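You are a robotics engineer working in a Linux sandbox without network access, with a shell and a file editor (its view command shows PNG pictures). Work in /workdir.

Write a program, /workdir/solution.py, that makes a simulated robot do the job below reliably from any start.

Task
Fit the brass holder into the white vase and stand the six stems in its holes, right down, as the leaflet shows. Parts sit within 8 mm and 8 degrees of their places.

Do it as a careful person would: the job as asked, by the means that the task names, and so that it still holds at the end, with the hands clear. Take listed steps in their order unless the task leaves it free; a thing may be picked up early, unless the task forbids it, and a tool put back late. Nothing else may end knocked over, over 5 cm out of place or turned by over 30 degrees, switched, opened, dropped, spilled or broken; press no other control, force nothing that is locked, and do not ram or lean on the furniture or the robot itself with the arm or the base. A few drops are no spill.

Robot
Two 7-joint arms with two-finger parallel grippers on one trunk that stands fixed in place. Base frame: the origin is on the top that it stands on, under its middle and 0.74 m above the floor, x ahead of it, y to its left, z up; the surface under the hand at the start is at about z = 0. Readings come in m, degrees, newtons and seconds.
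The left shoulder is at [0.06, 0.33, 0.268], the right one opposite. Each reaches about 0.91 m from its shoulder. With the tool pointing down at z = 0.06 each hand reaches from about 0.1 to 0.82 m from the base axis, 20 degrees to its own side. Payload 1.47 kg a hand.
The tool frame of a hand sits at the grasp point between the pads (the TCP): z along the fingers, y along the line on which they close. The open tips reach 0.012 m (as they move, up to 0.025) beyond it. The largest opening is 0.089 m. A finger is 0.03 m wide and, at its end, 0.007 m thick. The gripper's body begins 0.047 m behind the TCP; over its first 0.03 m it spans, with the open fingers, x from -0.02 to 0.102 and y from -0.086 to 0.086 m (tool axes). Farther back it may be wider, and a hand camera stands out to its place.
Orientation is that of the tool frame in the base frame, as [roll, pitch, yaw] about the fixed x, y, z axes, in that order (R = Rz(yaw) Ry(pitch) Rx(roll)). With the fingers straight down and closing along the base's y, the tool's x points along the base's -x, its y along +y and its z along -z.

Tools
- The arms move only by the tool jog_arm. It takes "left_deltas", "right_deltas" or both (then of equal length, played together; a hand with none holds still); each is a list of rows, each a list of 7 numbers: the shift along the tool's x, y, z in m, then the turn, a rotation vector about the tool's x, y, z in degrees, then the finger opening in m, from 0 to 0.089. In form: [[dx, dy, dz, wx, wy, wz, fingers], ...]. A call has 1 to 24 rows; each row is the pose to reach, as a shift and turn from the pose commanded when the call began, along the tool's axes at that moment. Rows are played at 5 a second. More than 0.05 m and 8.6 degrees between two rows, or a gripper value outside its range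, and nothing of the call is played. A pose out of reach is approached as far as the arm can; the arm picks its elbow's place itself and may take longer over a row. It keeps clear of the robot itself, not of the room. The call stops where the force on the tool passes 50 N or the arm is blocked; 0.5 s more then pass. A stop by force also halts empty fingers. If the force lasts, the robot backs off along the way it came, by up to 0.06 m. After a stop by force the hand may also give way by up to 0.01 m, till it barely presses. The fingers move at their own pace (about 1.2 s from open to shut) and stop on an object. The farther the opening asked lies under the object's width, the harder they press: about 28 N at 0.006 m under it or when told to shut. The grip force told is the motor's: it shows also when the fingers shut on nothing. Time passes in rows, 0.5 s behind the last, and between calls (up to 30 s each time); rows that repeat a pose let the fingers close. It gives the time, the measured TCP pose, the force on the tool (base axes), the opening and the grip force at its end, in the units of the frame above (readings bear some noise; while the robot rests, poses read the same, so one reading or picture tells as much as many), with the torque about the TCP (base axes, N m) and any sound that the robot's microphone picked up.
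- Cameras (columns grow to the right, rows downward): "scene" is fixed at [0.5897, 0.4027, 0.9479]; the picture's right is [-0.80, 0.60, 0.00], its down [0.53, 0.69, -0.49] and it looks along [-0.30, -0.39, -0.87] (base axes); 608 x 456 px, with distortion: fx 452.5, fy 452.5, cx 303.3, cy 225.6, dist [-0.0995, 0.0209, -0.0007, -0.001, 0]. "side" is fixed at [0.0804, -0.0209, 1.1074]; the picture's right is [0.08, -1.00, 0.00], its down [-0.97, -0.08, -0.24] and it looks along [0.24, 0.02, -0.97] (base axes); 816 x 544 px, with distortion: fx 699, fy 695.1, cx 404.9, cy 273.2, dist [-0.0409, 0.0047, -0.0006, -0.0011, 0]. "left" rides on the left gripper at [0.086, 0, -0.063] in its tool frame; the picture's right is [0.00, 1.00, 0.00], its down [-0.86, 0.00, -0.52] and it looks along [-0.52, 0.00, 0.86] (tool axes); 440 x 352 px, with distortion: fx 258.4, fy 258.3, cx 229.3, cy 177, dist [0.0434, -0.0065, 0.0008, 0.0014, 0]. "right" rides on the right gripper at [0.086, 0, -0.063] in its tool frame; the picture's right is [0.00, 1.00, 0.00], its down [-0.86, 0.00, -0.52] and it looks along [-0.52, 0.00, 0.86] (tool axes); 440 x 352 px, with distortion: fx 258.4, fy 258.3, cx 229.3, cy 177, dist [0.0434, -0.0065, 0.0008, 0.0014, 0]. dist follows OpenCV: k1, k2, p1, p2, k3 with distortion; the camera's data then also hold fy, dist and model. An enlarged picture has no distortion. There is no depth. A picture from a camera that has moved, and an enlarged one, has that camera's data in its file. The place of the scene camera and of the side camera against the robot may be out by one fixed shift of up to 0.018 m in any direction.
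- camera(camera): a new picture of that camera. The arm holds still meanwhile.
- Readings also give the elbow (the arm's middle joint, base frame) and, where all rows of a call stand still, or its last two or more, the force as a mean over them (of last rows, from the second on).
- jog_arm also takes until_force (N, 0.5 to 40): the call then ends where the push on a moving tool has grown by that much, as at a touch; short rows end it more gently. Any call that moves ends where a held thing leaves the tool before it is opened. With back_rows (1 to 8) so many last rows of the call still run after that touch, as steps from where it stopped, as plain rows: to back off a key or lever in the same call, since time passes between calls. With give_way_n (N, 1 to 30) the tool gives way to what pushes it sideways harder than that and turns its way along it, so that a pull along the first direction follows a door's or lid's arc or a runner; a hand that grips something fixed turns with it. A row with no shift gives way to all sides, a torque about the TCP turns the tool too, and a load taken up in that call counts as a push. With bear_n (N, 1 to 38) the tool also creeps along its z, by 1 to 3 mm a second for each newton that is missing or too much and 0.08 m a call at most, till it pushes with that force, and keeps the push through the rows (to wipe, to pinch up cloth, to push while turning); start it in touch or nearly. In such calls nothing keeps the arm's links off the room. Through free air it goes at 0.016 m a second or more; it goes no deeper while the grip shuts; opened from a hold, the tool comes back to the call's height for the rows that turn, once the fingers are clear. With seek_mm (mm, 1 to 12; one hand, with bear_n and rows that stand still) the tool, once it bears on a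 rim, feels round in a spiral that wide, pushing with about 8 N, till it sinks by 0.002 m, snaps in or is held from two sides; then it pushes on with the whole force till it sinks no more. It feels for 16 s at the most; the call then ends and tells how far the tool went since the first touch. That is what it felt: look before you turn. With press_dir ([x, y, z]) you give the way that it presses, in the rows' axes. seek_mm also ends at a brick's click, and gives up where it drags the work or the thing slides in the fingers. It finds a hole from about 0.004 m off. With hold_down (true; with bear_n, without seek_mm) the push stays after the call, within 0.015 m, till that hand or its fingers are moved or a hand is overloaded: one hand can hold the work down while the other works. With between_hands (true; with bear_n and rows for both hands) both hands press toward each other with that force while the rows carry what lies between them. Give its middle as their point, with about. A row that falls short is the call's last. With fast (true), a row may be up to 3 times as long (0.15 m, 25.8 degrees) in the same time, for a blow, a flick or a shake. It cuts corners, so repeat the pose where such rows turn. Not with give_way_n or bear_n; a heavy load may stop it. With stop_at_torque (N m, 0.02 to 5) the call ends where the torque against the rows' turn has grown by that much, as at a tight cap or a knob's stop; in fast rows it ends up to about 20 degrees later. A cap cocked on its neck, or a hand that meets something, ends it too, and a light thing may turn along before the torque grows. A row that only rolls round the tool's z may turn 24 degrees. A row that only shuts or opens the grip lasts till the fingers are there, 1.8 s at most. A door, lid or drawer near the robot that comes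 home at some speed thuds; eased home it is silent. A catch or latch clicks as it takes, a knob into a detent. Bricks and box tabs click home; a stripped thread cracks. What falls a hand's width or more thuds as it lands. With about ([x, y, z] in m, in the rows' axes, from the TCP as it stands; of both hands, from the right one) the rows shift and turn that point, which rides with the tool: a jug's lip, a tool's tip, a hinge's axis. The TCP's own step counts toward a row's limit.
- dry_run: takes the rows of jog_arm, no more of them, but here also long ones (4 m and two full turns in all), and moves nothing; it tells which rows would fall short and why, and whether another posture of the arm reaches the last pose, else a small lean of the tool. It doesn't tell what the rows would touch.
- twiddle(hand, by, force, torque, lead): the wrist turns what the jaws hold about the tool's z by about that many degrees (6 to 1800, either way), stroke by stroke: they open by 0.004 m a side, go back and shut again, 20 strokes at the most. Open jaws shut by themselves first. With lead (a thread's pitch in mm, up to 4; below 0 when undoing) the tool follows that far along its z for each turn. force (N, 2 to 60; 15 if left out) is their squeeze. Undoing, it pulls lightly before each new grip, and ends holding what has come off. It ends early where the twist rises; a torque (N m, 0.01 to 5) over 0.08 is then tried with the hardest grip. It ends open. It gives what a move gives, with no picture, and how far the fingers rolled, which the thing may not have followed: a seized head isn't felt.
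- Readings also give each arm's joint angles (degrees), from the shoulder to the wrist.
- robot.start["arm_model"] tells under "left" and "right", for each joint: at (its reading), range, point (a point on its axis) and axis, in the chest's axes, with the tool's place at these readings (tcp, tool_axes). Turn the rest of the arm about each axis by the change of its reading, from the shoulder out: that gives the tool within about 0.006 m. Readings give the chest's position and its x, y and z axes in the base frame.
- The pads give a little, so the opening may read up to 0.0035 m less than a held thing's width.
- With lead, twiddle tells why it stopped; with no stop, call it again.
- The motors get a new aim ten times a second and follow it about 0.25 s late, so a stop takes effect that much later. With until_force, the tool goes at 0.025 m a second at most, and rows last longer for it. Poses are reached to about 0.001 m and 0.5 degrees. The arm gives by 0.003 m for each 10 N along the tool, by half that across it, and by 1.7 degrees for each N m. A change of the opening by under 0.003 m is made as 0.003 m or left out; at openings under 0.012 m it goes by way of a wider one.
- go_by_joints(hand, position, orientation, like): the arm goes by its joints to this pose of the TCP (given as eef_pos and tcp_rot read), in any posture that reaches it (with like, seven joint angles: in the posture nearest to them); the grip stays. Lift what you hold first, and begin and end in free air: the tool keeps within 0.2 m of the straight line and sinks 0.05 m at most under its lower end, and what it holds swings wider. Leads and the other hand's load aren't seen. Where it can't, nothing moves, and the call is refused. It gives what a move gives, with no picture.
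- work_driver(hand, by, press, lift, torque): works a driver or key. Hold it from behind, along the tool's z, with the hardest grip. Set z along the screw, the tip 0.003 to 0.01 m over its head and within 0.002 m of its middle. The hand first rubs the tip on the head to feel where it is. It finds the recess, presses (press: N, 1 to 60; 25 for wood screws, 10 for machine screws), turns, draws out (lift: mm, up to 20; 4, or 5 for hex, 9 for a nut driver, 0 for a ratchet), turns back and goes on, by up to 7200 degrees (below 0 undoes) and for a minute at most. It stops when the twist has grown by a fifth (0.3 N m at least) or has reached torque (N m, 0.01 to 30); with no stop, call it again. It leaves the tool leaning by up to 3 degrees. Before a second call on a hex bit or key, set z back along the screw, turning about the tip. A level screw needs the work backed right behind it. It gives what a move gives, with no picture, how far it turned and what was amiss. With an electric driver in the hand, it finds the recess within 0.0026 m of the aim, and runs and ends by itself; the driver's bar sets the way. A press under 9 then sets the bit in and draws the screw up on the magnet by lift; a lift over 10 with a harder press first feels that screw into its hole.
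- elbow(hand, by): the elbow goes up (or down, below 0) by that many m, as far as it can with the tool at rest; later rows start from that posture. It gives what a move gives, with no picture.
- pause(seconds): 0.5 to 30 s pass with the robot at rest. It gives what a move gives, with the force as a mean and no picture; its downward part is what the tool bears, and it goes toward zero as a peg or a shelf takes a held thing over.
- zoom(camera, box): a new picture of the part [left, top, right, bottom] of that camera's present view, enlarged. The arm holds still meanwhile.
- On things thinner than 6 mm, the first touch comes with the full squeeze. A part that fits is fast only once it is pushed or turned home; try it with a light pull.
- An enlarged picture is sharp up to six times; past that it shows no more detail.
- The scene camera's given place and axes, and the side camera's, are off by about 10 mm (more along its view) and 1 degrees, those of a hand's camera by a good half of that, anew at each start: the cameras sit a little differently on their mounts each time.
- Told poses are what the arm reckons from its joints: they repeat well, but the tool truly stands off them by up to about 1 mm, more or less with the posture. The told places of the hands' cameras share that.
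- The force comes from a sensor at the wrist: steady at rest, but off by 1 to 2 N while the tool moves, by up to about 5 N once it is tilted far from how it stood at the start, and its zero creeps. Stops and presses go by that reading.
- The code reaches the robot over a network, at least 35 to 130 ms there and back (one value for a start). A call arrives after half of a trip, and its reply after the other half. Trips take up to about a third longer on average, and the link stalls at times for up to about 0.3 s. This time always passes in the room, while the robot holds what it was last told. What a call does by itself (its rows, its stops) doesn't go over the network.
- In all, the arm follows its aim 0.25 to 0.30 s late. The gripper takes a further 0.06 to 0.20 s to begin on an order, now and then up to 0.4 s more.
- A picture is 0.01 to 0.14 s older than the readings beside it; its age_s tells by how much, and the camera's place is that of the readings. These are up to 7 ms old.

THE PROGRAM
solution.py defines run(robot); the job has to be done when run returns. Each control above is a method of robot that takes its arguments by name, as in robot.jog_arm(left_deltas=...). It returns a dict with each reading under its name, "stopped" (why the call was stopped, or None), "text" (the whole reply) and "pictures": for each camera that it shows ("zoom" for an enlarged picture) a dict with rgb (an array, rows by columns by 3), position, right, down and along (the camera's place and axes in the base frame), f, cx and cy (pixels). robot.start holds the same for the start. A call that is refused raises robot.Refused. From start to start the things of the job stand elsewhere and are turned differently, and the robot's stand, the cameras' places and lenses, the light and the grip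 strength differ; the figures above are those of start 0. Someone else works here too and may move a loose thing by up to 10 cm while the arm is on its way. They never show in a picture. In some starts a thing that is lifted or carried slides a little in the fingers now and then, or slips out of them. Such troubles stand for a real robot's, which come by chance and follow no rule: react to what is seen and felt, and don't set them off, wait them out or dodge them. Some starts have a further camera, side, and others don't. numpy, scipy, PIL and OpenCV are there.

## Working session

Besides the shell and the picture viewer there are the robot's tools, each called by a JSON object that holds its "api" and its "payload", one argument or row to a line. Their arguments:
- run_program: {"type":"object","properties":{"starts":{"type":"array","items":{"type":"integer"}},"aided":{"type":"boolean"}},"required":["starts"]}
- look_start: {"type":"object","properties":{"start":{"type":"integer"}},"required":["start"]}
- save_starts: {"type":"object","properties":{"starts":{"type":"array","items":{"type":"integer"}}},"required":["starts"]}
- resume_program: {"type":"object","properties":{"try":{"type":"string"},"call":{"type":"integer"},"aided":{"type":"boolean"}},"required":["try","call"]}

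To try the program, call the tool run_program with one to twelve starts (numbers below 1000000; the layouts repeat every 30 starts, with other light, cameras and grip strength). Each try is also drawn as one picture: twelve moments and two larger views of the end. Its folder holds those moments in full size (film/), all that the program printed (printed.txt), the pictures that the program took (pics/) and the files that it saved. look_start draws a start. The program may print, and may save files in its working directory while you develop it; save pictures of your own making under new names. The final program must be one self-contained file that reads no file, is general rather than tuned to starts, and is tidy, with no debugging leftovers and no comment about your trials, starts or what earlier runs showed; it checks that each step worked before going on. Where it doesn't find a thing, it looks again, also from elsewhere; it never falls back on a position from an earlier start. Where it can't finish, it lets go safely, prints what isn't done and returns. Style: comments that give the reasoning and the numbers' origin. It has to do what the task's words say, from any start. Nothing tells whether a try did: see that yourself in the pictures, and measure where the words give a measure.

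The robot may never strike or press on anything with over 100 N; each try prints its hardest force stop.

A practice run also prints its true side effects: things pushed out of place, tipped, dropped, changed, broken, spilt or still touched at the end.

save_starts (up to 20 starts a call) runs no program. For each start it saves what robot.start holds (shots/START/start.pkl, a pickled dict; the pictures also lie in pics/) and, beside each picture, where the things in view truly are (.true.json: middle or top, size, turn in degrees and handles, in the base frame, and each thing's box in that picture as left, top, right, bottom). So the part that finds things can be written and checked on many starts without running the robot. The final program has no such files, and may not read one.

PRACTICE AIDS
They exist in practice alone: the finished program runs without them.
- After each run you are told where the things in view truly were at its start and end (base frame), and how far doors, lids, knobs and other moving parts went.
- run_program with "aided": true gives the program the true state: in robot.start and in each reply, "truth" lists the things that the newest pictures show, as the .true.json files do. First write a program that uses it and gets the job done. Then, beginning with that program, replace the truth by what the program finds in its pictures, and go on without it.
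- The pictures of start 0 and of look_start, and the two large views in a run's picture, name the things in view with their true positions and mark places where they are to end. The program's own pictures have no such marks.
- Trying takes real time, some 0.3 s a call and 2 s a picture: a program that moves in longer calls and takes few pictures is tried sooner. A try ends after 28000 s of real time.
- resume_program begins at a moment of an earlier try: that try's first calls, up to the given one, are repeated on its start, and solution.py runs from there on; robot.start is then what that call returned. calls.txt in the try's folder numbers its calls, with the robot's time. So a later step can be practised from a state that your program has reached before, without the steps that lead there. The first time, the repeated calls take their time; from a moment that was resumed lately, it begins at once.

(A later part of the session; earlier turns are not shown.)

```bash
cd /workdir; wc -l src/*.py tmp/*.py; cat src/a_head.py; cat src/b_motion.py
```

```text
   90 src/a_head.py
  194 src/aided.py
  295 src/b_motion.py
   41 src/base.py
  187 src/c_vision.py
  129 src/d_search.py
   41 src/dev.py
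  183 tmp/aided_old.py
   25 tmp/exp.py
   23 tmp/ext.py
   33 tmp/fing.py
   42 tmp/kin.py
   19 tmp/leaf.py
    4 tmp/ls.py
   11 tmp/m.py
   52 tmp/mock.py
   11 tmp/mont.py
   16 tmp/overlay.py
   24 tmp/rec.py
   18 tmp/summ.py
   33 tmp/t1.py
   15 tmp/t2.py
   26 tmp/t3.py
   16 tmp/t4.py
    7 tmp/t5.py
   14 tmp/t6.py
   10 tmp/t7.py
   17 tmp/t8.py
   23 tmp/t9.py
   28 tmp/tri.py
   63 tmp/vis.py
 1690 total
import itertools

import cv2
import numpy as np
from scipy import ndimage
from scipy.optimize import least_squares
from scipy.spatial.transform import Rotation

UP = np.array([0.0, 0.0, 1.0])
OPEN = 0.089


class Trouble(Exception):
    """A step did not work; the text says what was seen or felt."""


# ---------------------------------------------------------------- geometry

def unit(v):
    v = np.asarray(v, float)
    return v / np.linalg.norm(v, axis=-1, keepdims=True)


def turn(axis, degrees):
    return Rotation.from_rotvec(unit(axis) * degrees, degrees=True).as_matrix()


def heading(degrees):
    return np.array([np.cos(np.radians(degrees)), np.sin(np.radians(degrees)), 0.0])


def pose(position=(0, 0, 0), axes=np.eye(3)):
    T = np.eye(4)
    T[:3, :3], T[:3, 3] = axes, position
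    return T


def frame(origin, z, x):
    """The pose with this z axis whose x axis comes nearest to `x`."""
    z = unit(z)
    y = unit(np.cross(z, x))
    return pose(origin, np.column_stack([np.cross(y, z), y, z]))


def spun(axis, degrees):
    return pose(axes=turn(axis, degrees))


def apply(T, points):
    return np.asarray(points, float) @ T[:3, :3].T + T[:3, 3]


def inverse(T):
    return pose(-T[:3, :3].T @ T[:3, 3], T[:3, :3].T)


def shifted(T, by):
    return pose(T[:3, 3] + by, T[:3, :3])


def nudged(T, six):
    """T after a small shift and turn (m, radians) along its own axes."""
    return T @ pose(six[:3], Rotation.from_rotvec(six[3:]).as_matrix())


def distance(A, B):
    return np.linalg.norm(A[:3, 3] - B[:3, 3])


def angle_between(A, B):
    return np.degrees(Rotation.from_matrix(A[:3, :3].T @ B[:3, :3]).magnitude())


def between(A, B, share):
    w = Rotation.from_matrix(A[:3, :3].T @ B[:3, :3]).as_rotvec()
    return pose(A[:3, 3] + share * (B[:3, 3] - A[:3, 3]),
                A[:3, :3] @ Rotation.from_rotvec(share * w).as_matrix())


def beads(a, b, radius, count):
    """Balls (x, y, z, radius) along a line."""
    return np.c_[np.linspace(a, b, count), np.broadcast_to(radius, count)]


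def carried(T, balls):
    """Balls after one pose, or after each of many."""
    centres = balls[:, :3] @ np.swapaxes(T[..., :3, :3], -1, -2) + T[..., None, :3, 3]
    return np.concatenate([centres, np.broadcast_to(balls[:, 3:], centres.shape[:-1] + (1,))], -1)


# ------------------------------------------------------------------ motion

# The gripper's body and its camera as balls in the tool frame, from the data sheet and side views of it.
BODY = np.array([(0, 0.026, -0.074, 0.034), (0, -0.026, -0.074, 0.034), (0, 0.016, -0.115, 0.04),
                 (0, -0.016, -0.115, 0.04), (0, 0, -0.16, 0.05), (-0.038, 0, -0.103, 0.027),
                 (0.09, 0, -0.077, 0.025), (0.058, 0, -0.105, 0.018)])
NOTHING = np.zeros((0, 4))
# Joint angles (alike for both arms): the hand down in front of the shoulder, and turned aside to wait.
READY = np.radians([20, -20, 0, 115, 0, 80, -160])
ASIDE = np.radians([-45, -25, 0, 120, 0, 85, -120])


def finger_balls(opening):
    half = opening / 2
    one = [(x, half + 0.005, z, 0.009) for x in (-0.008, 0.008) for z in (0.015, -0.004)]
    one += [(0, half + 0.011, -0.025, 0.016), (0, 0.038 + 0.75 * half, -0.045, 0.016)]
    return np.r_[one, np.array(one) * (1, -1, 1, 1)]


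def gaps(a, b):
    """The least gap between two sets of balls, for each posture."""
    p, q = a[..., :3], b[..., :3]
    square = (p * p).sum(-1)[..., :, None] + (q * q).sum(-1)[..., None, :] - 2 * p @ np.swapaxes(q, -1, -2)
    return (np.sqrt(np.abs(square)) - a[..., :, None, 3] - b[..., None, :, 3]).min((-1, -2))


class Chain:
    """One arm's joints (radians), for many postures at once."""

    def __init__(self, start, side):
        model = start["arm_model"][side]
        chest = pose(start["chest position"], np.array(start["chest axes"]).T)
        self.at = np.radians(model["at"])
        self.low, self.high = np.radians(model["range"]).T
        self.points = apply(chest, model["point"])
        self.axes = unit(np.array(model["axis"]) @ chest[:3, :3].T)
        self.cross = np.cross(np.eye(3), self.axes[:, None, :])
        self.tool = chest @ pose(model["tcp"], Rotation.from_matrix(np.array(model["tool_axes"]).T).as_matrix())

    def forward(self, q):
        """Tool poses, and a point and the direction of every joint's axis."""
        q = np.atleast_2d(q)
        T = np.tile(np.eye(4), (len(q), 1, 1))
        points, axes = [], []
        for point, axis, K, a in zip(self.points, self.axes, self.cross, (q - self.at).T):
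            points.append(T[:, :3, :3] @ point + T[:, :3, 3])
            axes.append(T[:, :3, :3] @ axis)
            step = np.tile(np.eye(4), (len(q), 1, 1))
            step[:, :3, :3] += np.sin(a)[:, None, None] * K + (1 - np.cos(a))[:, None, None] * (K @ K)
            step[:, :3, 3] = point - step[:, :3, :3] @ point
            T = T @ step
        return T @ self.tool, np.stack(points, 1), np.stack(axes, 1)

    def toward(self, q, goals, damping=1e-6):
        """The least joint motion toward a pose each (as the robot jogs), the errors and the Jacobians."""
        T, points, axes = self.forward(q)
        J = np.concatenate([np.cross(axes, T[:, None, :3, 3] - points), 0.3 * axes], 2).transpose(0, 2, 1)
        twist = Rotation.from_matrix(goals[..., :3, :3] @ T[:, :3, :3].transpose(0, 2, 1)).as_rotvec()
        error = np.c_[goals[..., :3, 3] - T[:, :3, 3], 0.3 * twist]
        Jt = J.transpose(0, 2, 1)
        return (Jt @ np.linalg.solve(J @ Jt + damping * np.eye(6), error[..., None]))[..., 0], error, J

    def solve(self, q, goals):
        """Leads each seed to its pose; tells also which of them got there."""
        for i in range(36):
            q = np.clip(q, self.low + 0.12, self.high - 0.12)
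            step, error, _ = self.toward(q, goals, 1e-3 if i < 28 else 1e-5)
            q = q + step / np.maximum(1, np.abs(step).max(1, keepdims=True) / 0.5)
        return q, np.linalg.norm(error, axis=1) < 3e-4

    def links(self, q):
        """Tool poses, and balls that hold the upper arm (3), the forearm (5) and the wrist (3)."""
        T, points, axes = self.forward(q)
        wrist, z = points[:, 4], T[:, :3, 2]
        back = axes[:, 4] * np.sign(np.sum(axes[:, 4] * (points[:, 3] - wrist), 1, keepdims=True))
        centres = ([points[:, 1], (points[:, 1] + points[:, 2]) / 2, points[:, 3]]
                   + [wrist + back * d for d in (0.29, 0.22, 0.155, 0.10, 0.05)]
                   + [wrist, T[:, :3, 3] - 0.255 * z, T[:, :3, 3] - 0.205 * z])
        radii = [0.115, 0.105, 0.115, 0.09, 0.07, 0.07, 0.08, 0.085, 0.09, 0.06, 0.052]
        return T, np.concatenate([np.stack(centres, 1), np.broadcast_to(radii, (len(T), 11))[..., None]], 2)


class Room:
    """What the arms keep off: the table, the leaflet, and named things as boxes or as balls."""

    def __init__(self):
        self.leaflet = None
        self.boxes = {}
        # The camera mast and the arms' columns, from the start pictures.
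        self.things = {"stand": np.r_[beads((0, 0, 0.1), (-0.14, 0, 0.8), 0.04, 12),
                                      beads((0.05, 0, 0.07), (-0.05, 0, 0.07), 0.06, 3),
                                      beads((0.06, 0.33, 0.04), (0.06, 0.33, 0.16), 0.075, 3),
                                      beads((0.06, -0.33, 0.04), (0.06, -0.33, 0.16), 0.075, 3)]}

    def gap(self, balls, floor, skip=()):
        gap = np.minimum((balls[..., 2] - balls[..., 3]).min(-1) - floor,
                         gaps(balls, np.concatenate([b for name, b in self.things.items() if name not in skip])))
        for name, (T, size) in self.boxes.items():
            if name not in skip:
                out = np.abs(apply(inverse(T), balls[..., :3])) - np.array(size) / 2
                gap = np.minimum(gap, (np.linalg.norm(np.maximum(out, 0), axis=-1) - balls[..., 3]).min(-1))
        if self.leaflet is not None:
            x, _, z = np.moveaxis(apply(inverse(self.leaflet), balls[..., :3]), -1, 0)
            # From its front edge the leaflet leans back by 30 degrees, 0.265 m high; a wall stands behind it.
            sheet = np.maximum(-0.866 * x + 0.5 * z, z - 0.265)
            gap = np.minimum(gap, (np.minimum(sheet, 0.2 - x) - balls[..., 3]).min(-1))
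        return gap


class Arm:
    def __init__(self, robot, side, room):
        self.robot, self.side, self.room = robot, side, room
        self.chain = Chain(robot.start, side)
        self.rng = np.random.default_rng(0)
        self.other = None
        self.grip, self.load = OPEN, NOTHING
        self.read(robot.start)
        self.aim = self.tool

    def read(self, reply):
        get = lambda name: np.array(reply[f"{self.side}_{name}"], float)
        self.tool = pose(get("eef_pos"), Rotation.from_euler("xyz", get("tcp_rot"), degrees=True).as_matrix())
        self.joints = np.radians(get("joint angles"))
        self.force, self.moment, self.opening = get("contact_force"), get("moment"), float(get("opening"))

    def tips(self):
        """The fingers and what they hold, as balls in the tool frame."""
        return np.r_[finger_balls(self.grip), self.load]

    def balls(self, q=None):
        T, links = self.chain.links(self.joints if q is None else q)
        return np.r_[links[0], carried(T[0], np.r_[BODY, self.tips()])]

    def gap(self, q, close=None, tips=None, other=None):
        """The least gap to the room and the robot for each posture.

        On their way all parts stay over the stems' rests (0.055 m). At their work the fingers
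        may be next to the table and to the things named in `close`."""
        T, links = self.chain.links(q)
        body, tips = carried(T, BODY), carried(T, self.tips() if tips is None else tips)
        hand = np.concatenate([body, tips], 1)
        room = (self.room.gap(hand, 0.055) if close is None else
                np.minimum(self.room.gap(body, 0.015), self.room.gap(tips, -1, close)))
        # The robot wants a margin between its arms; the generous balls of one arm may overlap a little.
        return np.minimum.reduce([room, self.room.gap(links[:, 2:], 0.055),
                                  gaps(np.concatenate([links, hand], 1), self.other.balls(other)) - 0.01,
                                  gaps(hand, links[:, :7]) + 0.02, gaps(links[:, 7:], links[:, :2]) + 0.02])

    def postures(self, ways, seeds=40, near=None, **setting):
        """Postures from which the arm can jog through a way (a list of poses): (cost, way, posture), best first."""
        chain, near = self.chain, self.joints if near is None else near
        way = np.repeat(np.arange(len(ways)), seeds)
        q = np.where(np.arange(len(way))[:, None] % 2, near, READY) + self.rng.normal(0, 1, (len(way), 7)) * (
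            np.arange(len(way))[:, None] % seeds // 2 * (2.4 / seeds))
        q, reached = chain.solve(q, np.array(ways)[way, 0])
        first = q = q[reached]
        way = way[reached]
        worst = np.full((len(q), 3), 9.0)
        for k in range(len(ways[0])):
            legs = [(w[max(k - 1, 0)], w[k]) for w in ways]
            steps = 1 + int(max(max(distance(a, b) / 0.03, angle_between(a, b) / 8) for a, b in legs))
            for i in range(steps):
                if not len(q):
                    return []
                goals = np.array([between(a, b, (i + 1) / steps) for a, b in legs])[way]
                for _ in range(2):
                    step, _, J = chain.toward(q, goals)
                    q = q + np.clip(step, -0.5, 0.5)
                # The slack to a joint's end, the ease of motion (it is nil in a singular posture) and the gap.
                worst = np.minimum(worst, np.c_[np.minimum(q - chain.low, chain.high - q).min(1),
                                                np.linalg.svd(J, compute_uv=False)[:, -1], self.gap(q, **setting)])
                good = (worst > (0.08, 0.025, 0.003)).all(1)
                first, q, way, worst = first[good], q[good], way[good], worst[good]
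        if not len(q):
            return []
        cost = (np.linalg.norm((first - near) * [1, 1, 0.8, 0.8, 0.5, 0.5, 0.3], axis=1) + 0.6 * np.abs(first[:, 2])
                + np.maximum(0, (0.35, 0.08, 0.04) - worst) @ (8, 60, 80)
                + 15 * np.maximum(0, 0.35 - chain.forward(first)[1][:, 3, 2]))
        return [(cost[i], way[i], first[i]) for i in np.argsort(cost)]

    def route(self, goal, margin, direct):
        """The postures of a free path in joint space, or None: two random trees grow from its ends till they meet."""
        ends = np.array([self.joints, goal])
        room = self.gap(ends)

        def reach(a, b):
            """The free postures from a toward b, and if they get there. Next to an end, as much gap as it has will do."""
            q = np.linspace(a, b, 2 + int(np.abs(b - a).max() / 0.05))[1:]
            wanted = np.minimum(margin, (room + 0.04 * np.abs(q[:, None] - ends).max(2)).min(1) - 0.004)
            free = np.cumprod(self.gap(q) >= wanted).sum()
            return q[:free], free == len(q)

        def nearest(tree, q):
            return min(tree, key=lambda branch: np.linalg.norm(branch[-1] - q))

        if direct and reach(*ends)[1]:
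            return [goal]
        trees = [[ends[0]]], [[ends[1]]]
        for i in range(600):
            own, other = trees[i % 2], trees[1 - i % 2]
            aim = self.rng.dirichlet((0.5, 0.5, 0.5)) @ [own[self.rng.integers(len(own))][-1], ends[1 - i % 2], READY]
            aim = np.clip(aim + self.rng.normal(0, 0.2 + i / 1000, 7), self.chain.low + 0.15, self.chain.high - 0.15)
            branch = nearest(own, aim)
            free, _ = reach(branch[-1], aim)
            if len(free) < 3:
                continue
            own.append(branch + [free[2 * len(free) // 3]])
            facing = nearest(other, own[-1][-1])
            free, met = reach(facing[-1], own[-1][-1])
            if met:
                path = facing + own[-1][::-1] if i % 2 else own[-1] + facing[::-1]
                kept = [0]
                while kept[-1] < len(path) - 1:
                    last = len(path) - (1 if direct or kept[-1] else 2)
                    kept.append(next(k for k in range(last, 0, -1) if k == kept[-1] + 1 or reach(path[kept[-1]], path[k])[1]))
                return [path[k] for k in kept[1:]]
            if len(free) >= 3:
                other.append(facing + [free[2 * len(free) // 3]])
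        return None

    def swing(self, q, goal=None, splits=2):
        """Go to a posture by the joints, in pieces short enough to stay on the planned line; tells if it got there."""
        middle = (self.joints + q) / 2
        T, _, _ = self.chain.forward(np.linspace(self.joints, q, 21))
        line = np.linspace(T[0, :3, 3], T[-1, :3, 3], 21)
        if (np.abs(q - self.joints).max() > 2.0 or np.linalg.norm(T[:, :3, 3] - line, axis=1).max() > 0.1
                or T[:, 2, 3].min() < min(line[0, 2], line[-1, 2]) - 0.03):
            return self.swing(middle, None, splits) and self.swing(q, goal, splits)
        end = T[-1] if goal is None else goal
        try:
            reply = self.robot.go_by_joints(
                hand=self.side, position=end[:3, 3].tolist(), like=np.degrees(q).tolist(),
                orientation=Rotation.from_matrix(end[:3, :3]).as_euler("xyz", degrees=True).tolist())
        except self.robot.Refused as why:
            log(self.side, "REFUSED", np.degrees(self.joints).round(), np.degrees(q).round(), why)  # DEV
            return splits > 0 and self.swing(middle, None, splits - 1) and self.swing(q, goal, splits - 1)
        self.read(reply)
        log(self.side, "swing t", reply["t"], np.degrees(q).round(), "dq", np.degrees(self.joints - q).round(), reply["stopped"])  # DEV
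        arrived = distance(self.tool, end) < 0.004 and angle_between(self.tool, end) < 2
        self.aim = end if arrived else self.tool
        return arrived and np.abs(self.joints - q).max() < 0.5

    def follow(self, q, goal=None):
        """Go to a posture on a free path, and on another where the robot turns one down; tells if it got there."""
        for attempt in range(3):
            path = self.route(q, 0.035, attempt == 0) or self.route(q, 0.015, attempt == 0)
            if path is None:
                return False
            if all(self.swing(via) for via in path[:-1]) and self.swing(q, goal):
                return True
        return False

    def travel(self, ways, extra=0, **setting):
        """Go to the start of the best of several ways; tells which that was. `extra` adds to each way's cost."""
        extra = np.zeros(len(ways)) + extra
        for seeds in (40, 160):
            found = self.postures(ways, seeds, **setting)
            for _ in range(4):
                if not found:
                    break
                cost, way, q = min(found, key=lambda f: f[0] + extra[f[1]])
                log(self.side, "travel choice", way, "cost", round(cost, 2), "of", len(found))  # DEV
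                if self.follow(q, ways[way][0]):
                    return way
                extra[way] += 3
                found = [f for f in found if np.abs(f[2] - q).max() > 0.4]
        raise Trouble(f"the {self.side} arm has no free way")

    def park(self):
        """Stand with the hand up and turned away, out of the other arm's way."""
        q = np.r_[ASIDE[:6], np.clip(self.joints[6], -3.5, 2.0)]
        if np.abs(q - self.joints).max() > 0.2 and not self.follow(q):
            raise Trouble(f"the {self.side} arm has no free way back")

    def jog(self, goal=None, grip=None, step=0.03, rest=0, **options):
        """Move the tool along a straight line; tells why the move was stopped, or None."""
        goal = self.aim if goal is None else goal
        self.grip = self.grip if grip is None else grip
        count = 1 + int(max(distance(self.aim, goal) / step, angle_between(self.aim, goal) / 7))
        way = [between(self.aim, goal, (i + 1) / count) for i in range(count)] + [goal] * rest
        for i in range(0, len(way), 24):
            steps = [inverse(self.aim) @ T for T in way[i:i + 24]]
            rows = [[*S[:3, 3].tolist(), *Rotation.from_matrix(S[:3, :3]).as_rotvec(degrees=True).tolist(), self.grip]
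                    for S in steps]
            reply = self.robot.jog_arm(**{f"{self.side}_deltas": rows}, **options)
            self.read(reply)
            self.aim = way[i:i + 24][-1]
            short = distance(self.tool, self.aim) > 0.003 or angle_between(self.tool, self.aim) > 1.5
            log(self.side, "jog t", reply["t"], self.tool[:3, 3].round(4), "err", ((self.tool[:3, 3] - goal[:3, 3]) * 1000).round(1), "f", self.force, "m", self.moment, "op", self.opening, reply["stopped"])  # DEV
            if reply["stopped"] or short or "bear_n" in options:
                self.aim = self.tool
                return reply["stopped"] or ("it fell short" if short else None)
        return None
```

```bash
cd /workdir; cat src/c_vision.py; cat src/d_search.py
```

```text
# ------------------------------------------------------------------ vision

# A hand camera in its tool frame (x right, y down, z along its view), as the data sheet has it.
MOUNT = frame((0.086, 0, -0.063), (-0.517, 0, 0.856), (0, 1, 0))


class View:
    """A picture, the pose of its camera, and convex bodies (sets of points) that hide parts of it."""

    def __init__(self, picture, camera, hiding=()):
        self.rgb = np.asarray(picture["rgb"], np.float32)
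        self.size = np.array(self.rgb.shape[1::-1])
        self.camera, self.eye = camera, camera[:3, 3]
        self.f = np.array([picture["f"], picture.get("fy", picture["f"])])
        self.centre = np.array([picture["cx"], picture["cy"]])
        self.dist = picture.get("dist", np.zeros(5))
        self.clear = np.pad(np.ones(self.size[::-1] - 4, np.uint8), 2)
        for points in hiding:
            cv2.fillConvexPoly(self.clear, cv2.convexHull(self.project(points).astype(np.int32)), 0)

    def project(self, points):
        local = apply(inverse(self.camera), points)
        x, y = np.moveaxis(np.clip(local[..., :2] / np.maximum(local[..., 2:], 1e-6), -1.5, 1.5), -1, 0)
        (k1, k2, p1, p2, k3), r2 = self.dist, x * x + y * y
        radial = 1 + r2 * (k1 + r2 * (k2 + r2 * k3))
        return self.centre + self.f * np.stack([x * radial + 2 * p1 * x * y + p2 * (r2 + 2 * x * x),
                                                y * radial + 2 * p2 * x * y + p1 * (r2 + 2 * y * y)], -1)

    def shows(self, points):
        pixels = np.clip(self.project(points), 0, self.size - 1).astype(int)
        return self.clear[pixels[..., 1], pixels[..., 0]] > 0

    def colours(self, points):
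        pixels = self.project(points).astype(np.float32)
        flat = pixels.reshape(-1, pixels.shape[-2], 2)
        return cv2.remap(self.rgb, flat, None, cv2.INTER_LINEAR, borderMode=cv2.BORDER_REPLICATE).reshape(
            pixels.shape[:-1] + (3,))

    def log_colours(self, points):
        """Differences between these do not change with the light's strength."""
        return np.log(self.colours(points) + 8)

    def pixel(self, point):
        """The size of a pixel at that place."""
        return apply(inverse(self.camera), point)[..., 2] / self.f[0]


def edge(a, b, sign=0, pitch=0.003):
    """Samples of a straight edge: middle, half length as a vector, and whether its left is
    brighter (1), darker (-1) or just other (0) than its right."""
    a, b = np.array(a, float), np.array(b, float)
    count = max(2, round(np.linalg.norm(b - a) / pitch))
    half = (b - a) / count / 2
    return np.c_[np.linspace(a + half, b - half, count), np.tile(half, (count, 1)), np.full(count, sign)]


def contrasts(view, T, edges, offsets):
    """How the colour changes across each edge sample at these offsets, and how a motion of T shifts the sample."""
    edges = edges[view.shows(apply(T, edges[:, :3]))]
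    if not len(edges):
        return np.zeros((0, len(offsets))), np.zeros((0, 6))
    point, half, sign = edges[:, :3], edges[:, 3:6], edges[:, 6:]
    across = unit(np.cross(half, point - apply(inverse(T), view.eye)))
    grid = (point[:, None, None] + across[:, None, None] * offsets[:, None]
            + half[:, None, None] * np.linspace(-0.8, 0.8, 5)[:, None, None])
    blur = max(0.8, 0.8 * np.median(view.pixel(apply(T, point))) / (offsets[1] - offsets[0]))
    step = 2.5 * blur * ndimage.gaussian_filter1d(view.colours(apply(T, grid)).mean(1), blur, axis=1, order=1, mode="nearest")
    height = np.where(sign, np.maximum(0, sign * step.sum(2) / np.sqrt(3)), np.linalg.norm(step, axis=2))
    return height, np.c_[across, np.cross(point, across)]


def fit(views, outline, T, spread, reach=0.012, noise=0.0005):
    """The pose near T at which a thing's outline lies on the pictures' edges, and the share of it that does.

    `outline` gives the edge samples for a camera's place in the thing's frame; `spread` is the
    uncertainty of T along and about its own axes, `noise` that of a sample. Many guesses slide to the nearest edges; the
    best one is refined on a finer scale."""
    spread, moved = np.array(spread, float), np.zeros(6)
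    for reach, guesses in ((reach, 200), (0.003, 30), (0.0015, 1)):
        offsets = np.linspace(-reach, reach, 81)
        step, index = reach / 40, np.arange(81)
        height, J = (np.concatenate(part) for part in zip(*[
            contrasts(view, T, outline(apply(inverse(T), view.eye)), offsets) for view in views]))
        if len(J) < 12:
            return T, 0.0
        before, after = np.roll(height, 1, 1), np.roll(height, -1, 1)
        peak = (height >= before) & (height > after) & (height > 7) & (index % 80 > 0)
        exact = offsets + step * (after - before) / np.maximum(2 * (2 * height - before - after), 1e-6)
        strength = np.where(peak, height / (height + 20), 0).astype(np.float32)
        rows = np.arange(len(J))
        x = np.random.default_rng(0).normal(0, 1, (guesses, 6)) * np.minimum(spread, reach / 2 / np.abs(J).max(0).clip(1e-3))
        x[0] = 0
        for width in (6, 3, 1.5) if guesses > 1 else (10, 6):
            pull = strength[:, None, :] * np.exp(-0.5 * ((index - index[:, None]) / width) ** 2).astype(np.float32)
            best, weight = pull.argmax(2), pull.max(2)
            for _ in range(4):
                at = np.clip(np.rint(x @ J.T / step).astype(int) + 40, 0, 80)
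                w = weight[rows, at] / (noise if guesses == 1 else 0.0005) ** 2
                target = np.where(w > 0, exact[rows, best[rows, at]], 0)
                x = np.linalg.solve((J.T * w[:, None]) @ J + np.diag(spread ** -2.0),
                                    ((w * target) @ J - moved / spread ** 2)[..., None])[..., 0]
        k = np.argmax(weight[rows, at].sum(1) - 0.5 * (((moved + x) / spread) ** 2).sum(1))
        T, moved = nudged(T, x[k]), moved + x[k]
    return T, float(np.mean((np.abs(target[k] - J @ x[k]) < 0.0005) & (weight[rows, at[k]] > 0.05)))


def corners(x, y, z):
    return np.array(list(itertools.product(x, y, z)))


def finger_bodies(opening):
    """What the fingers and their links hide, in the tool frame; the tips reach out as they close."""
    half, tip = opening / 2, 0.013 + 0.013 * np.sqrt(1 - min(opening / OPEN, 1))
    pad = np.r_[corners((-0.016, 0.016), (half - 0.001, half + 0.008), (tip,)),
                corners((-0.016, 0.016), (half - 0.001, half + 0.012), (tip - 0.04,))]
    link = np.r_[corners((-0.012, 0.014), (half, half + 0.02), (tip - 0.04,)),
                 corners((-0.012, 0.014), (half, half + 0.04), (tip - 0.075,))]
    return [part * (1, side, 1) for part in (pad, link) for side in (1, -1)]


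def finger_outline(eye=None):
    """The silhouette of the fully open fingers in the tool frame: the pad's end and far side, the finger's back and tip."""
    lines = np.array([[(0.011, 0.0445, 0.0117), (-0.011, 0.0445, 0.0117)],
                      [(-0.0146, 0.0445, 0.007), (-0.0146, 0.0444, -0.022)],
                      [(0.0157, 0.0514, -0.004), (0.0157, 0.0514, 0.010)],
                      [(0.0081, 0.0581, -0.024), (0.0081, 0.058, -0.011)],
                      [(0.0157, 0.0505, 0.0106), (0.0157, 0.047, 0.0106)]])
    return np.concatenate([edge(a, b, -1, 0.0012) for a, b in np.r_[lines, lines[:, ::-1] * (1, -1, 1)]])


# The holder's frame is at the middle of its top. Its holes, from close pictures: the place along
# the plate, the outward tilt in degrees, and the depth along the bore as felt with a stem.
PLATE = np.array([0.166, 0.052, 0.014])
HOLES = [(-0.065, -32.5, 0.045), (-0.039, -19.5, 0.0417), (-0.013, -6.5, 0.0392),
         (0.013, 6.5, 0.0392), (0.039, 19.5, 0.0417), (0.065, 32.5, 0.045)]
RIMS = np.array([[0.0132, 0.0046, 0.0045], [0.0398, 0.005, 0.0046], [0.0661, 0.0052, 0.0048]])


def holder_outline(eye):
    """The plate's edges and the holes' rims that show from there."""
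    middle, half = np.array([0, 0, -PLATE[2] / 2]), PLATE / 2
    edges = []
    for i, j, k in ((0, 1, 2), (1, 2, 0), (2, 0, 1)):
        for signs in itertools.product((-1, 1), repeat=2):
            centre = middle.copy()
            centre[[j, k]] += signs * half[[j, k]]
            # How wide the two faces at this edge look; the edges of a face seen as a mere line blur together.
            facing = signs * unit(eye - centre)[[j, k]] * PLATE[[k, j]]
            if facing.max() > 0.001 and not ((facing > 0.0001) & (facing < 0.001)).any():
                along = np.eye(3)[i] * (half[i] - 0.001)
                edges.append(edge(centre - along, centre + along, pitch=0.004 if i == 0 else 0.002))
    if unit(eye)[2] > 0.2:
        angles = np.arange(12) * np.pi / 6
        ring = np.c_[np.cos(angles), np.sin(angles), np.zeros(12)]
        for x, a, b in np.r_[RIMS, RIMS * (-1, 1, 1)]:
            edges.append(np.c_[ring * (a, b, 0) + (x, 0, 0), np.cross(UP, ring) * (a, b, 0) * 0.12, np.zeros(12)])
    return np.concatenate(edges)


# The vase's frame is at the middle of its rim.
VASE = np.array([0.168, 0.056, 0.085])
RIM = np.array([0.0051, 0.0037, 0.0089])


def vase_outline(eye):
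    """The rim is rounded, so only its silhouettes are sharp: the outer edge of a far wall, the inner of a near one."""
    edges = []
    for i, sign in itertools.product((0, 1), (1, -1)):
        out = sign * np.eye(3)[i]
        along = np.cross(UP, out)
        for side, radius, wall in ((1, RIM[0], VASE[i] / 2), (-1, RIM[1], VASE[i] / 2 - RIM[2])):
            if side * (eye @ out - wall) < 0:
                centre = (wall - side * radius) * out - radius * UP
                touch = centre + side * radius * unit(np.cross(along, eye - centre))
                half = side * along * (VASE[1 - i] / 2 - 0.013)
                edges.append(edge(touch - half, touch + half, 1, 0.004 if i else 0.0015))
    return np.concatenate(edges)


def stalk_outline(first, last):
    """The two sides of a stalk between these places on its z axis."""
    def outline(eye):
        side = STALK * unit(np.cross(UP, eye))
        return np.concatenate([edge(s + first * UP, s + last * UP, pitch=0.0015) for s in (side, -side)])
    return outline


# ------------------------------------------------------------------ search

PITCH = 0.002


def top_view(view, z):
    """The picture as seen from above on the level z: the places, their log colours, and which of them show."""
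    x, y = np.meshgrid(np.arange(0, 0.7, PITCH), np.arange(-0.85, 0.7, PITCH), indexing="ij")
    places = np.stack([x, y, np.full_like(x, z)], -1)
    shown = view.shows(places)
    left, top, width, height = cv2.boundingRect(shown.astype(np.uint8))
    part = np.s_[top:top + max(height, 2), left:left + max(width, 2)]
    return places[part], view.log_colours(places[part]), shown[part]


def blurred(image, sigma):
    return cv2.GaussianBlur(image.astype(np.float32), (0, 0), sigma / PITCH)


def peaks(score, least, apart, count):
    """The indices of the highest local maxima."""
    top = np.argwhere((score >= ndimage.maximum_filter(score, 2 * round(apart / PITCH) + 1)) & (score > least))
    return sorted(map(tuple, top), key=lambda at: -score[at])[:count]


def matches(places, feature, plus, minus, least, yaws=range(0, 180, 3)):
    """Level poses at which a feature is high on one set of points and low on another, best first."""
    reach = int(np.linalg.norm(np.r_[plus, minus], axis=1).max() / PITCH) + 2
    scores = []
    for yaw in yaws:
        kernel = np.zeros((2 * reach + 1,) * 2, np.float32)
        for points, weight in ((plus, 1), (minus, -1)):
            i, j, _ = np.rint(points @ turn(UP, yaw).T / PITCH).astype(int).T + reach
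            np.add.at(kernel, (i, j), weight / len(points))
        scores.append(cv2.filter2D(feature.astype(np.float32), -1, kernel, borderType=cv2.BORDER_CONSTANT))
    score, best = np.max(scores, 0), np.argmax(scores, 0)
    return [(pose(places[at], turn(UP, yaws[best[at]])), score[at]) for at in peaks(score, least, 0.01, 3)]


def holder_guesses(view, z):
    """Six dark spots in a row, with none between and beside them."""
    places, colours, shown = top_view(view, z)
    grey = colours[..., :2].mean(-1)
    dark = np.clip(blurred(blurred(grey, 0.005) - grey, 0.002) / 0.06, 0, 1) * shown
    holes = np.r_[RIMS, -RIMS] * (1, 0, 0)
    around = np.concatenate([holes + step for step in ((0.013, 0, 0), (-0.013, 0, 0), (0, 0.013, 0), (0, -0.013, 0))])
    return matches(places, dark, holes, around, 0.3)


def vase_guesses(view):
    """A ring that is brighter in blue than what lies in and around it."""
    places, colours, shown = top_view(view, VASE[2])
    blue = colours[..., 2]
    bright = np.clip((blurred(blue, 0.002) - blurred(blue, 0.01)) / 0.1, -1, 1) * shown

    def ring(inset):
        x, y, _ = VASE / 2 - inset
        points = np.array([(x, y, 0), (-x, y, 0), (-x, -y, 0), (x, -y, 0)])
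        return np.concatenate([edge(a, b)[:, :3] for a, b in zip(points, np.roll(points, 1, 0))])
    return matches(places, bright, ring(RIM[2] / 2), np.r_[ring(0.016), ring(-0.007)], 0.5)


def leaflet_guesses(view):
    """The leaflet's front edge: a long straight step from the table's wood to white paper."""
    places, colours, shown = top_view(view, 0.002)
    step = blurred(np.roll(colours, -3, 0) - np.roll(colours, 3, 0), 0.002)
    white = np.minimum(step[..., 2], step[..., 2] - step[..., 0])
    white = np.clip(white / 0.2, 0, 1) * ndimage.minimum_filter(shown, 9, mode="constant")
    line = edge((0, -0.16, 0), (0, 0.16, 0))[:, :3]
    return matches(places, white, line, line - (0.015, 0, 0), 0.2, range(-20, 21))


# A stem's frame is at its foot, z toward its head. By kind: its length, and how far the middle of its head is from the foot.
STEMS = {"long": (0.269, 0.229), "flower": (0.205, 0.193), "short": (0.204, 0.164)}
STALK = 0.0022
RESTS = 0.036


def ridge(view, points, across):
    """How much the colour at the points differs from that on both sides of them, from 0 to 1."""
    left, middle, right = (view.log_colours(points + side * across) for side in (-1, 0, 1))
    return np.sqrt(np.clip(((middle - left) * (middle - right)).sum(-1), 0, 0.09)) / 0.3


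def heads_in(view):
    """Places that may be a flower's ball or a sprig's leaves, and a function that tells how leafy places are."""
    places, colours, shown = top_view(view, RESTS)
    red, green, blue = np.moveaxis(blurred(colours, 0.002), -1, 0)
    yellow = np.minimum(red, green) - blue
    ball = (blurred(yellow, 0.005) - blurred(yellow, 0.02)) * shown
    return ([(places[at], ("flower",)) for at in peaks(ball, 0.4, 0.015, 6)]
            + [(places[at], ("long", "short")) for at in peaks(blurred(leafy(colours) * shown, 0.012), 0.08, 0.03, 12)])


def leafy(colours):
    """Leaves are 0.16 greener (in log colour) than red and than blue; boards, wood and green stalks under 0.1."""
    return np.clip((colours[..., 1] - colours[..., [0, 2]].max(-1) - 0.06) / 0.05, 0, 1)


def stem_from(view, head, kinds):
    """The stem whose stalk leads away from this head, as (kind, pose, score), or None."""
    ways = np.array([heading(a) for a in np.arange(0, 360, 1.5)])[:, None, None]
    across = np.cross(UP, ways)
    play = np.arange(-2, 3) if kinds == ("flower",) else np.arange(-7, 8)
    lines = head + across * PITCH * play[:, None, None] + ways * np.arange(0.05, 0.13, 0.004)[:, None]
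    score = (ridge(view, lines, 0.005 * across) * view.shows(lines)).mean(-1)
    i, j = np.unravel_index(score.argmax(), score.shape)
    T = frame(lines[i, j, 0] - 0.05 * ways[i, 0, 0], -ways[i, 0, 0], UP)
    T, _ = fit([view], stalk_outline(-0.14, -0.045), T, [1e-4, 0.004, 1e-4, 0.03, 1e-4, 1e-4], 0.008)
    along = np.arange(-0.29, 0.09, PITCH)
    line = apply(T, np.outer(along, UP))
    middle, cover = 0.0, 1.0
    if kinds != ("flower",):
        beside = line[:, None] + np.outer(np.r_[-8:-2, 3:9] * PITCH, T[:3, 1])
        leaves = ndimage.gaussian_filter1d((leafy(view.log_colours(beside)) * view.shows(beside)).mean(1), 0.025 / PITCH)
        k = np.argmax(leaves * (np.abs(along) < 0.04))
        middle, cover = along[k], leaves[k]
    # The foot is where the stalk's ridge, summed from the head on, stops growing.
    bare = line[along < middle - 0.05]
    strength = ridge(view, bare, 0.005 * T[:3, 1])
    foot = np.cumsum(strength[::-1] - 0.5 * score[i, j])[::-1].argmax()
    red, green, _ = np.median(view.log_colours(bare[foot:]), 0)
    misfit, kind = min((abs((middle - along[foot]) / STEMS[kind][1] - 0.97), kind) for kind in kinds)
    whole = (along > along[foot] - 0.012) & (along < middle + 0.015)
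    if DEBUG: print('   seed', head, kinds[0], round(score[i, j], 2), round(middle - along[foot], 3), view.shows(line[whole]).all(), cover, green - red)  # DEV
    STATS[:] = score[i, j], misfit, cover, green - red  # DEV
    if score[i, j] > 0.4 and misfit < 0.13 and cover > 0.05 and view.shows(line[whole]).all():
        return kind, T @ pose(along[foot] * UP), score[i, j] - 2 * misfit
    return None
```

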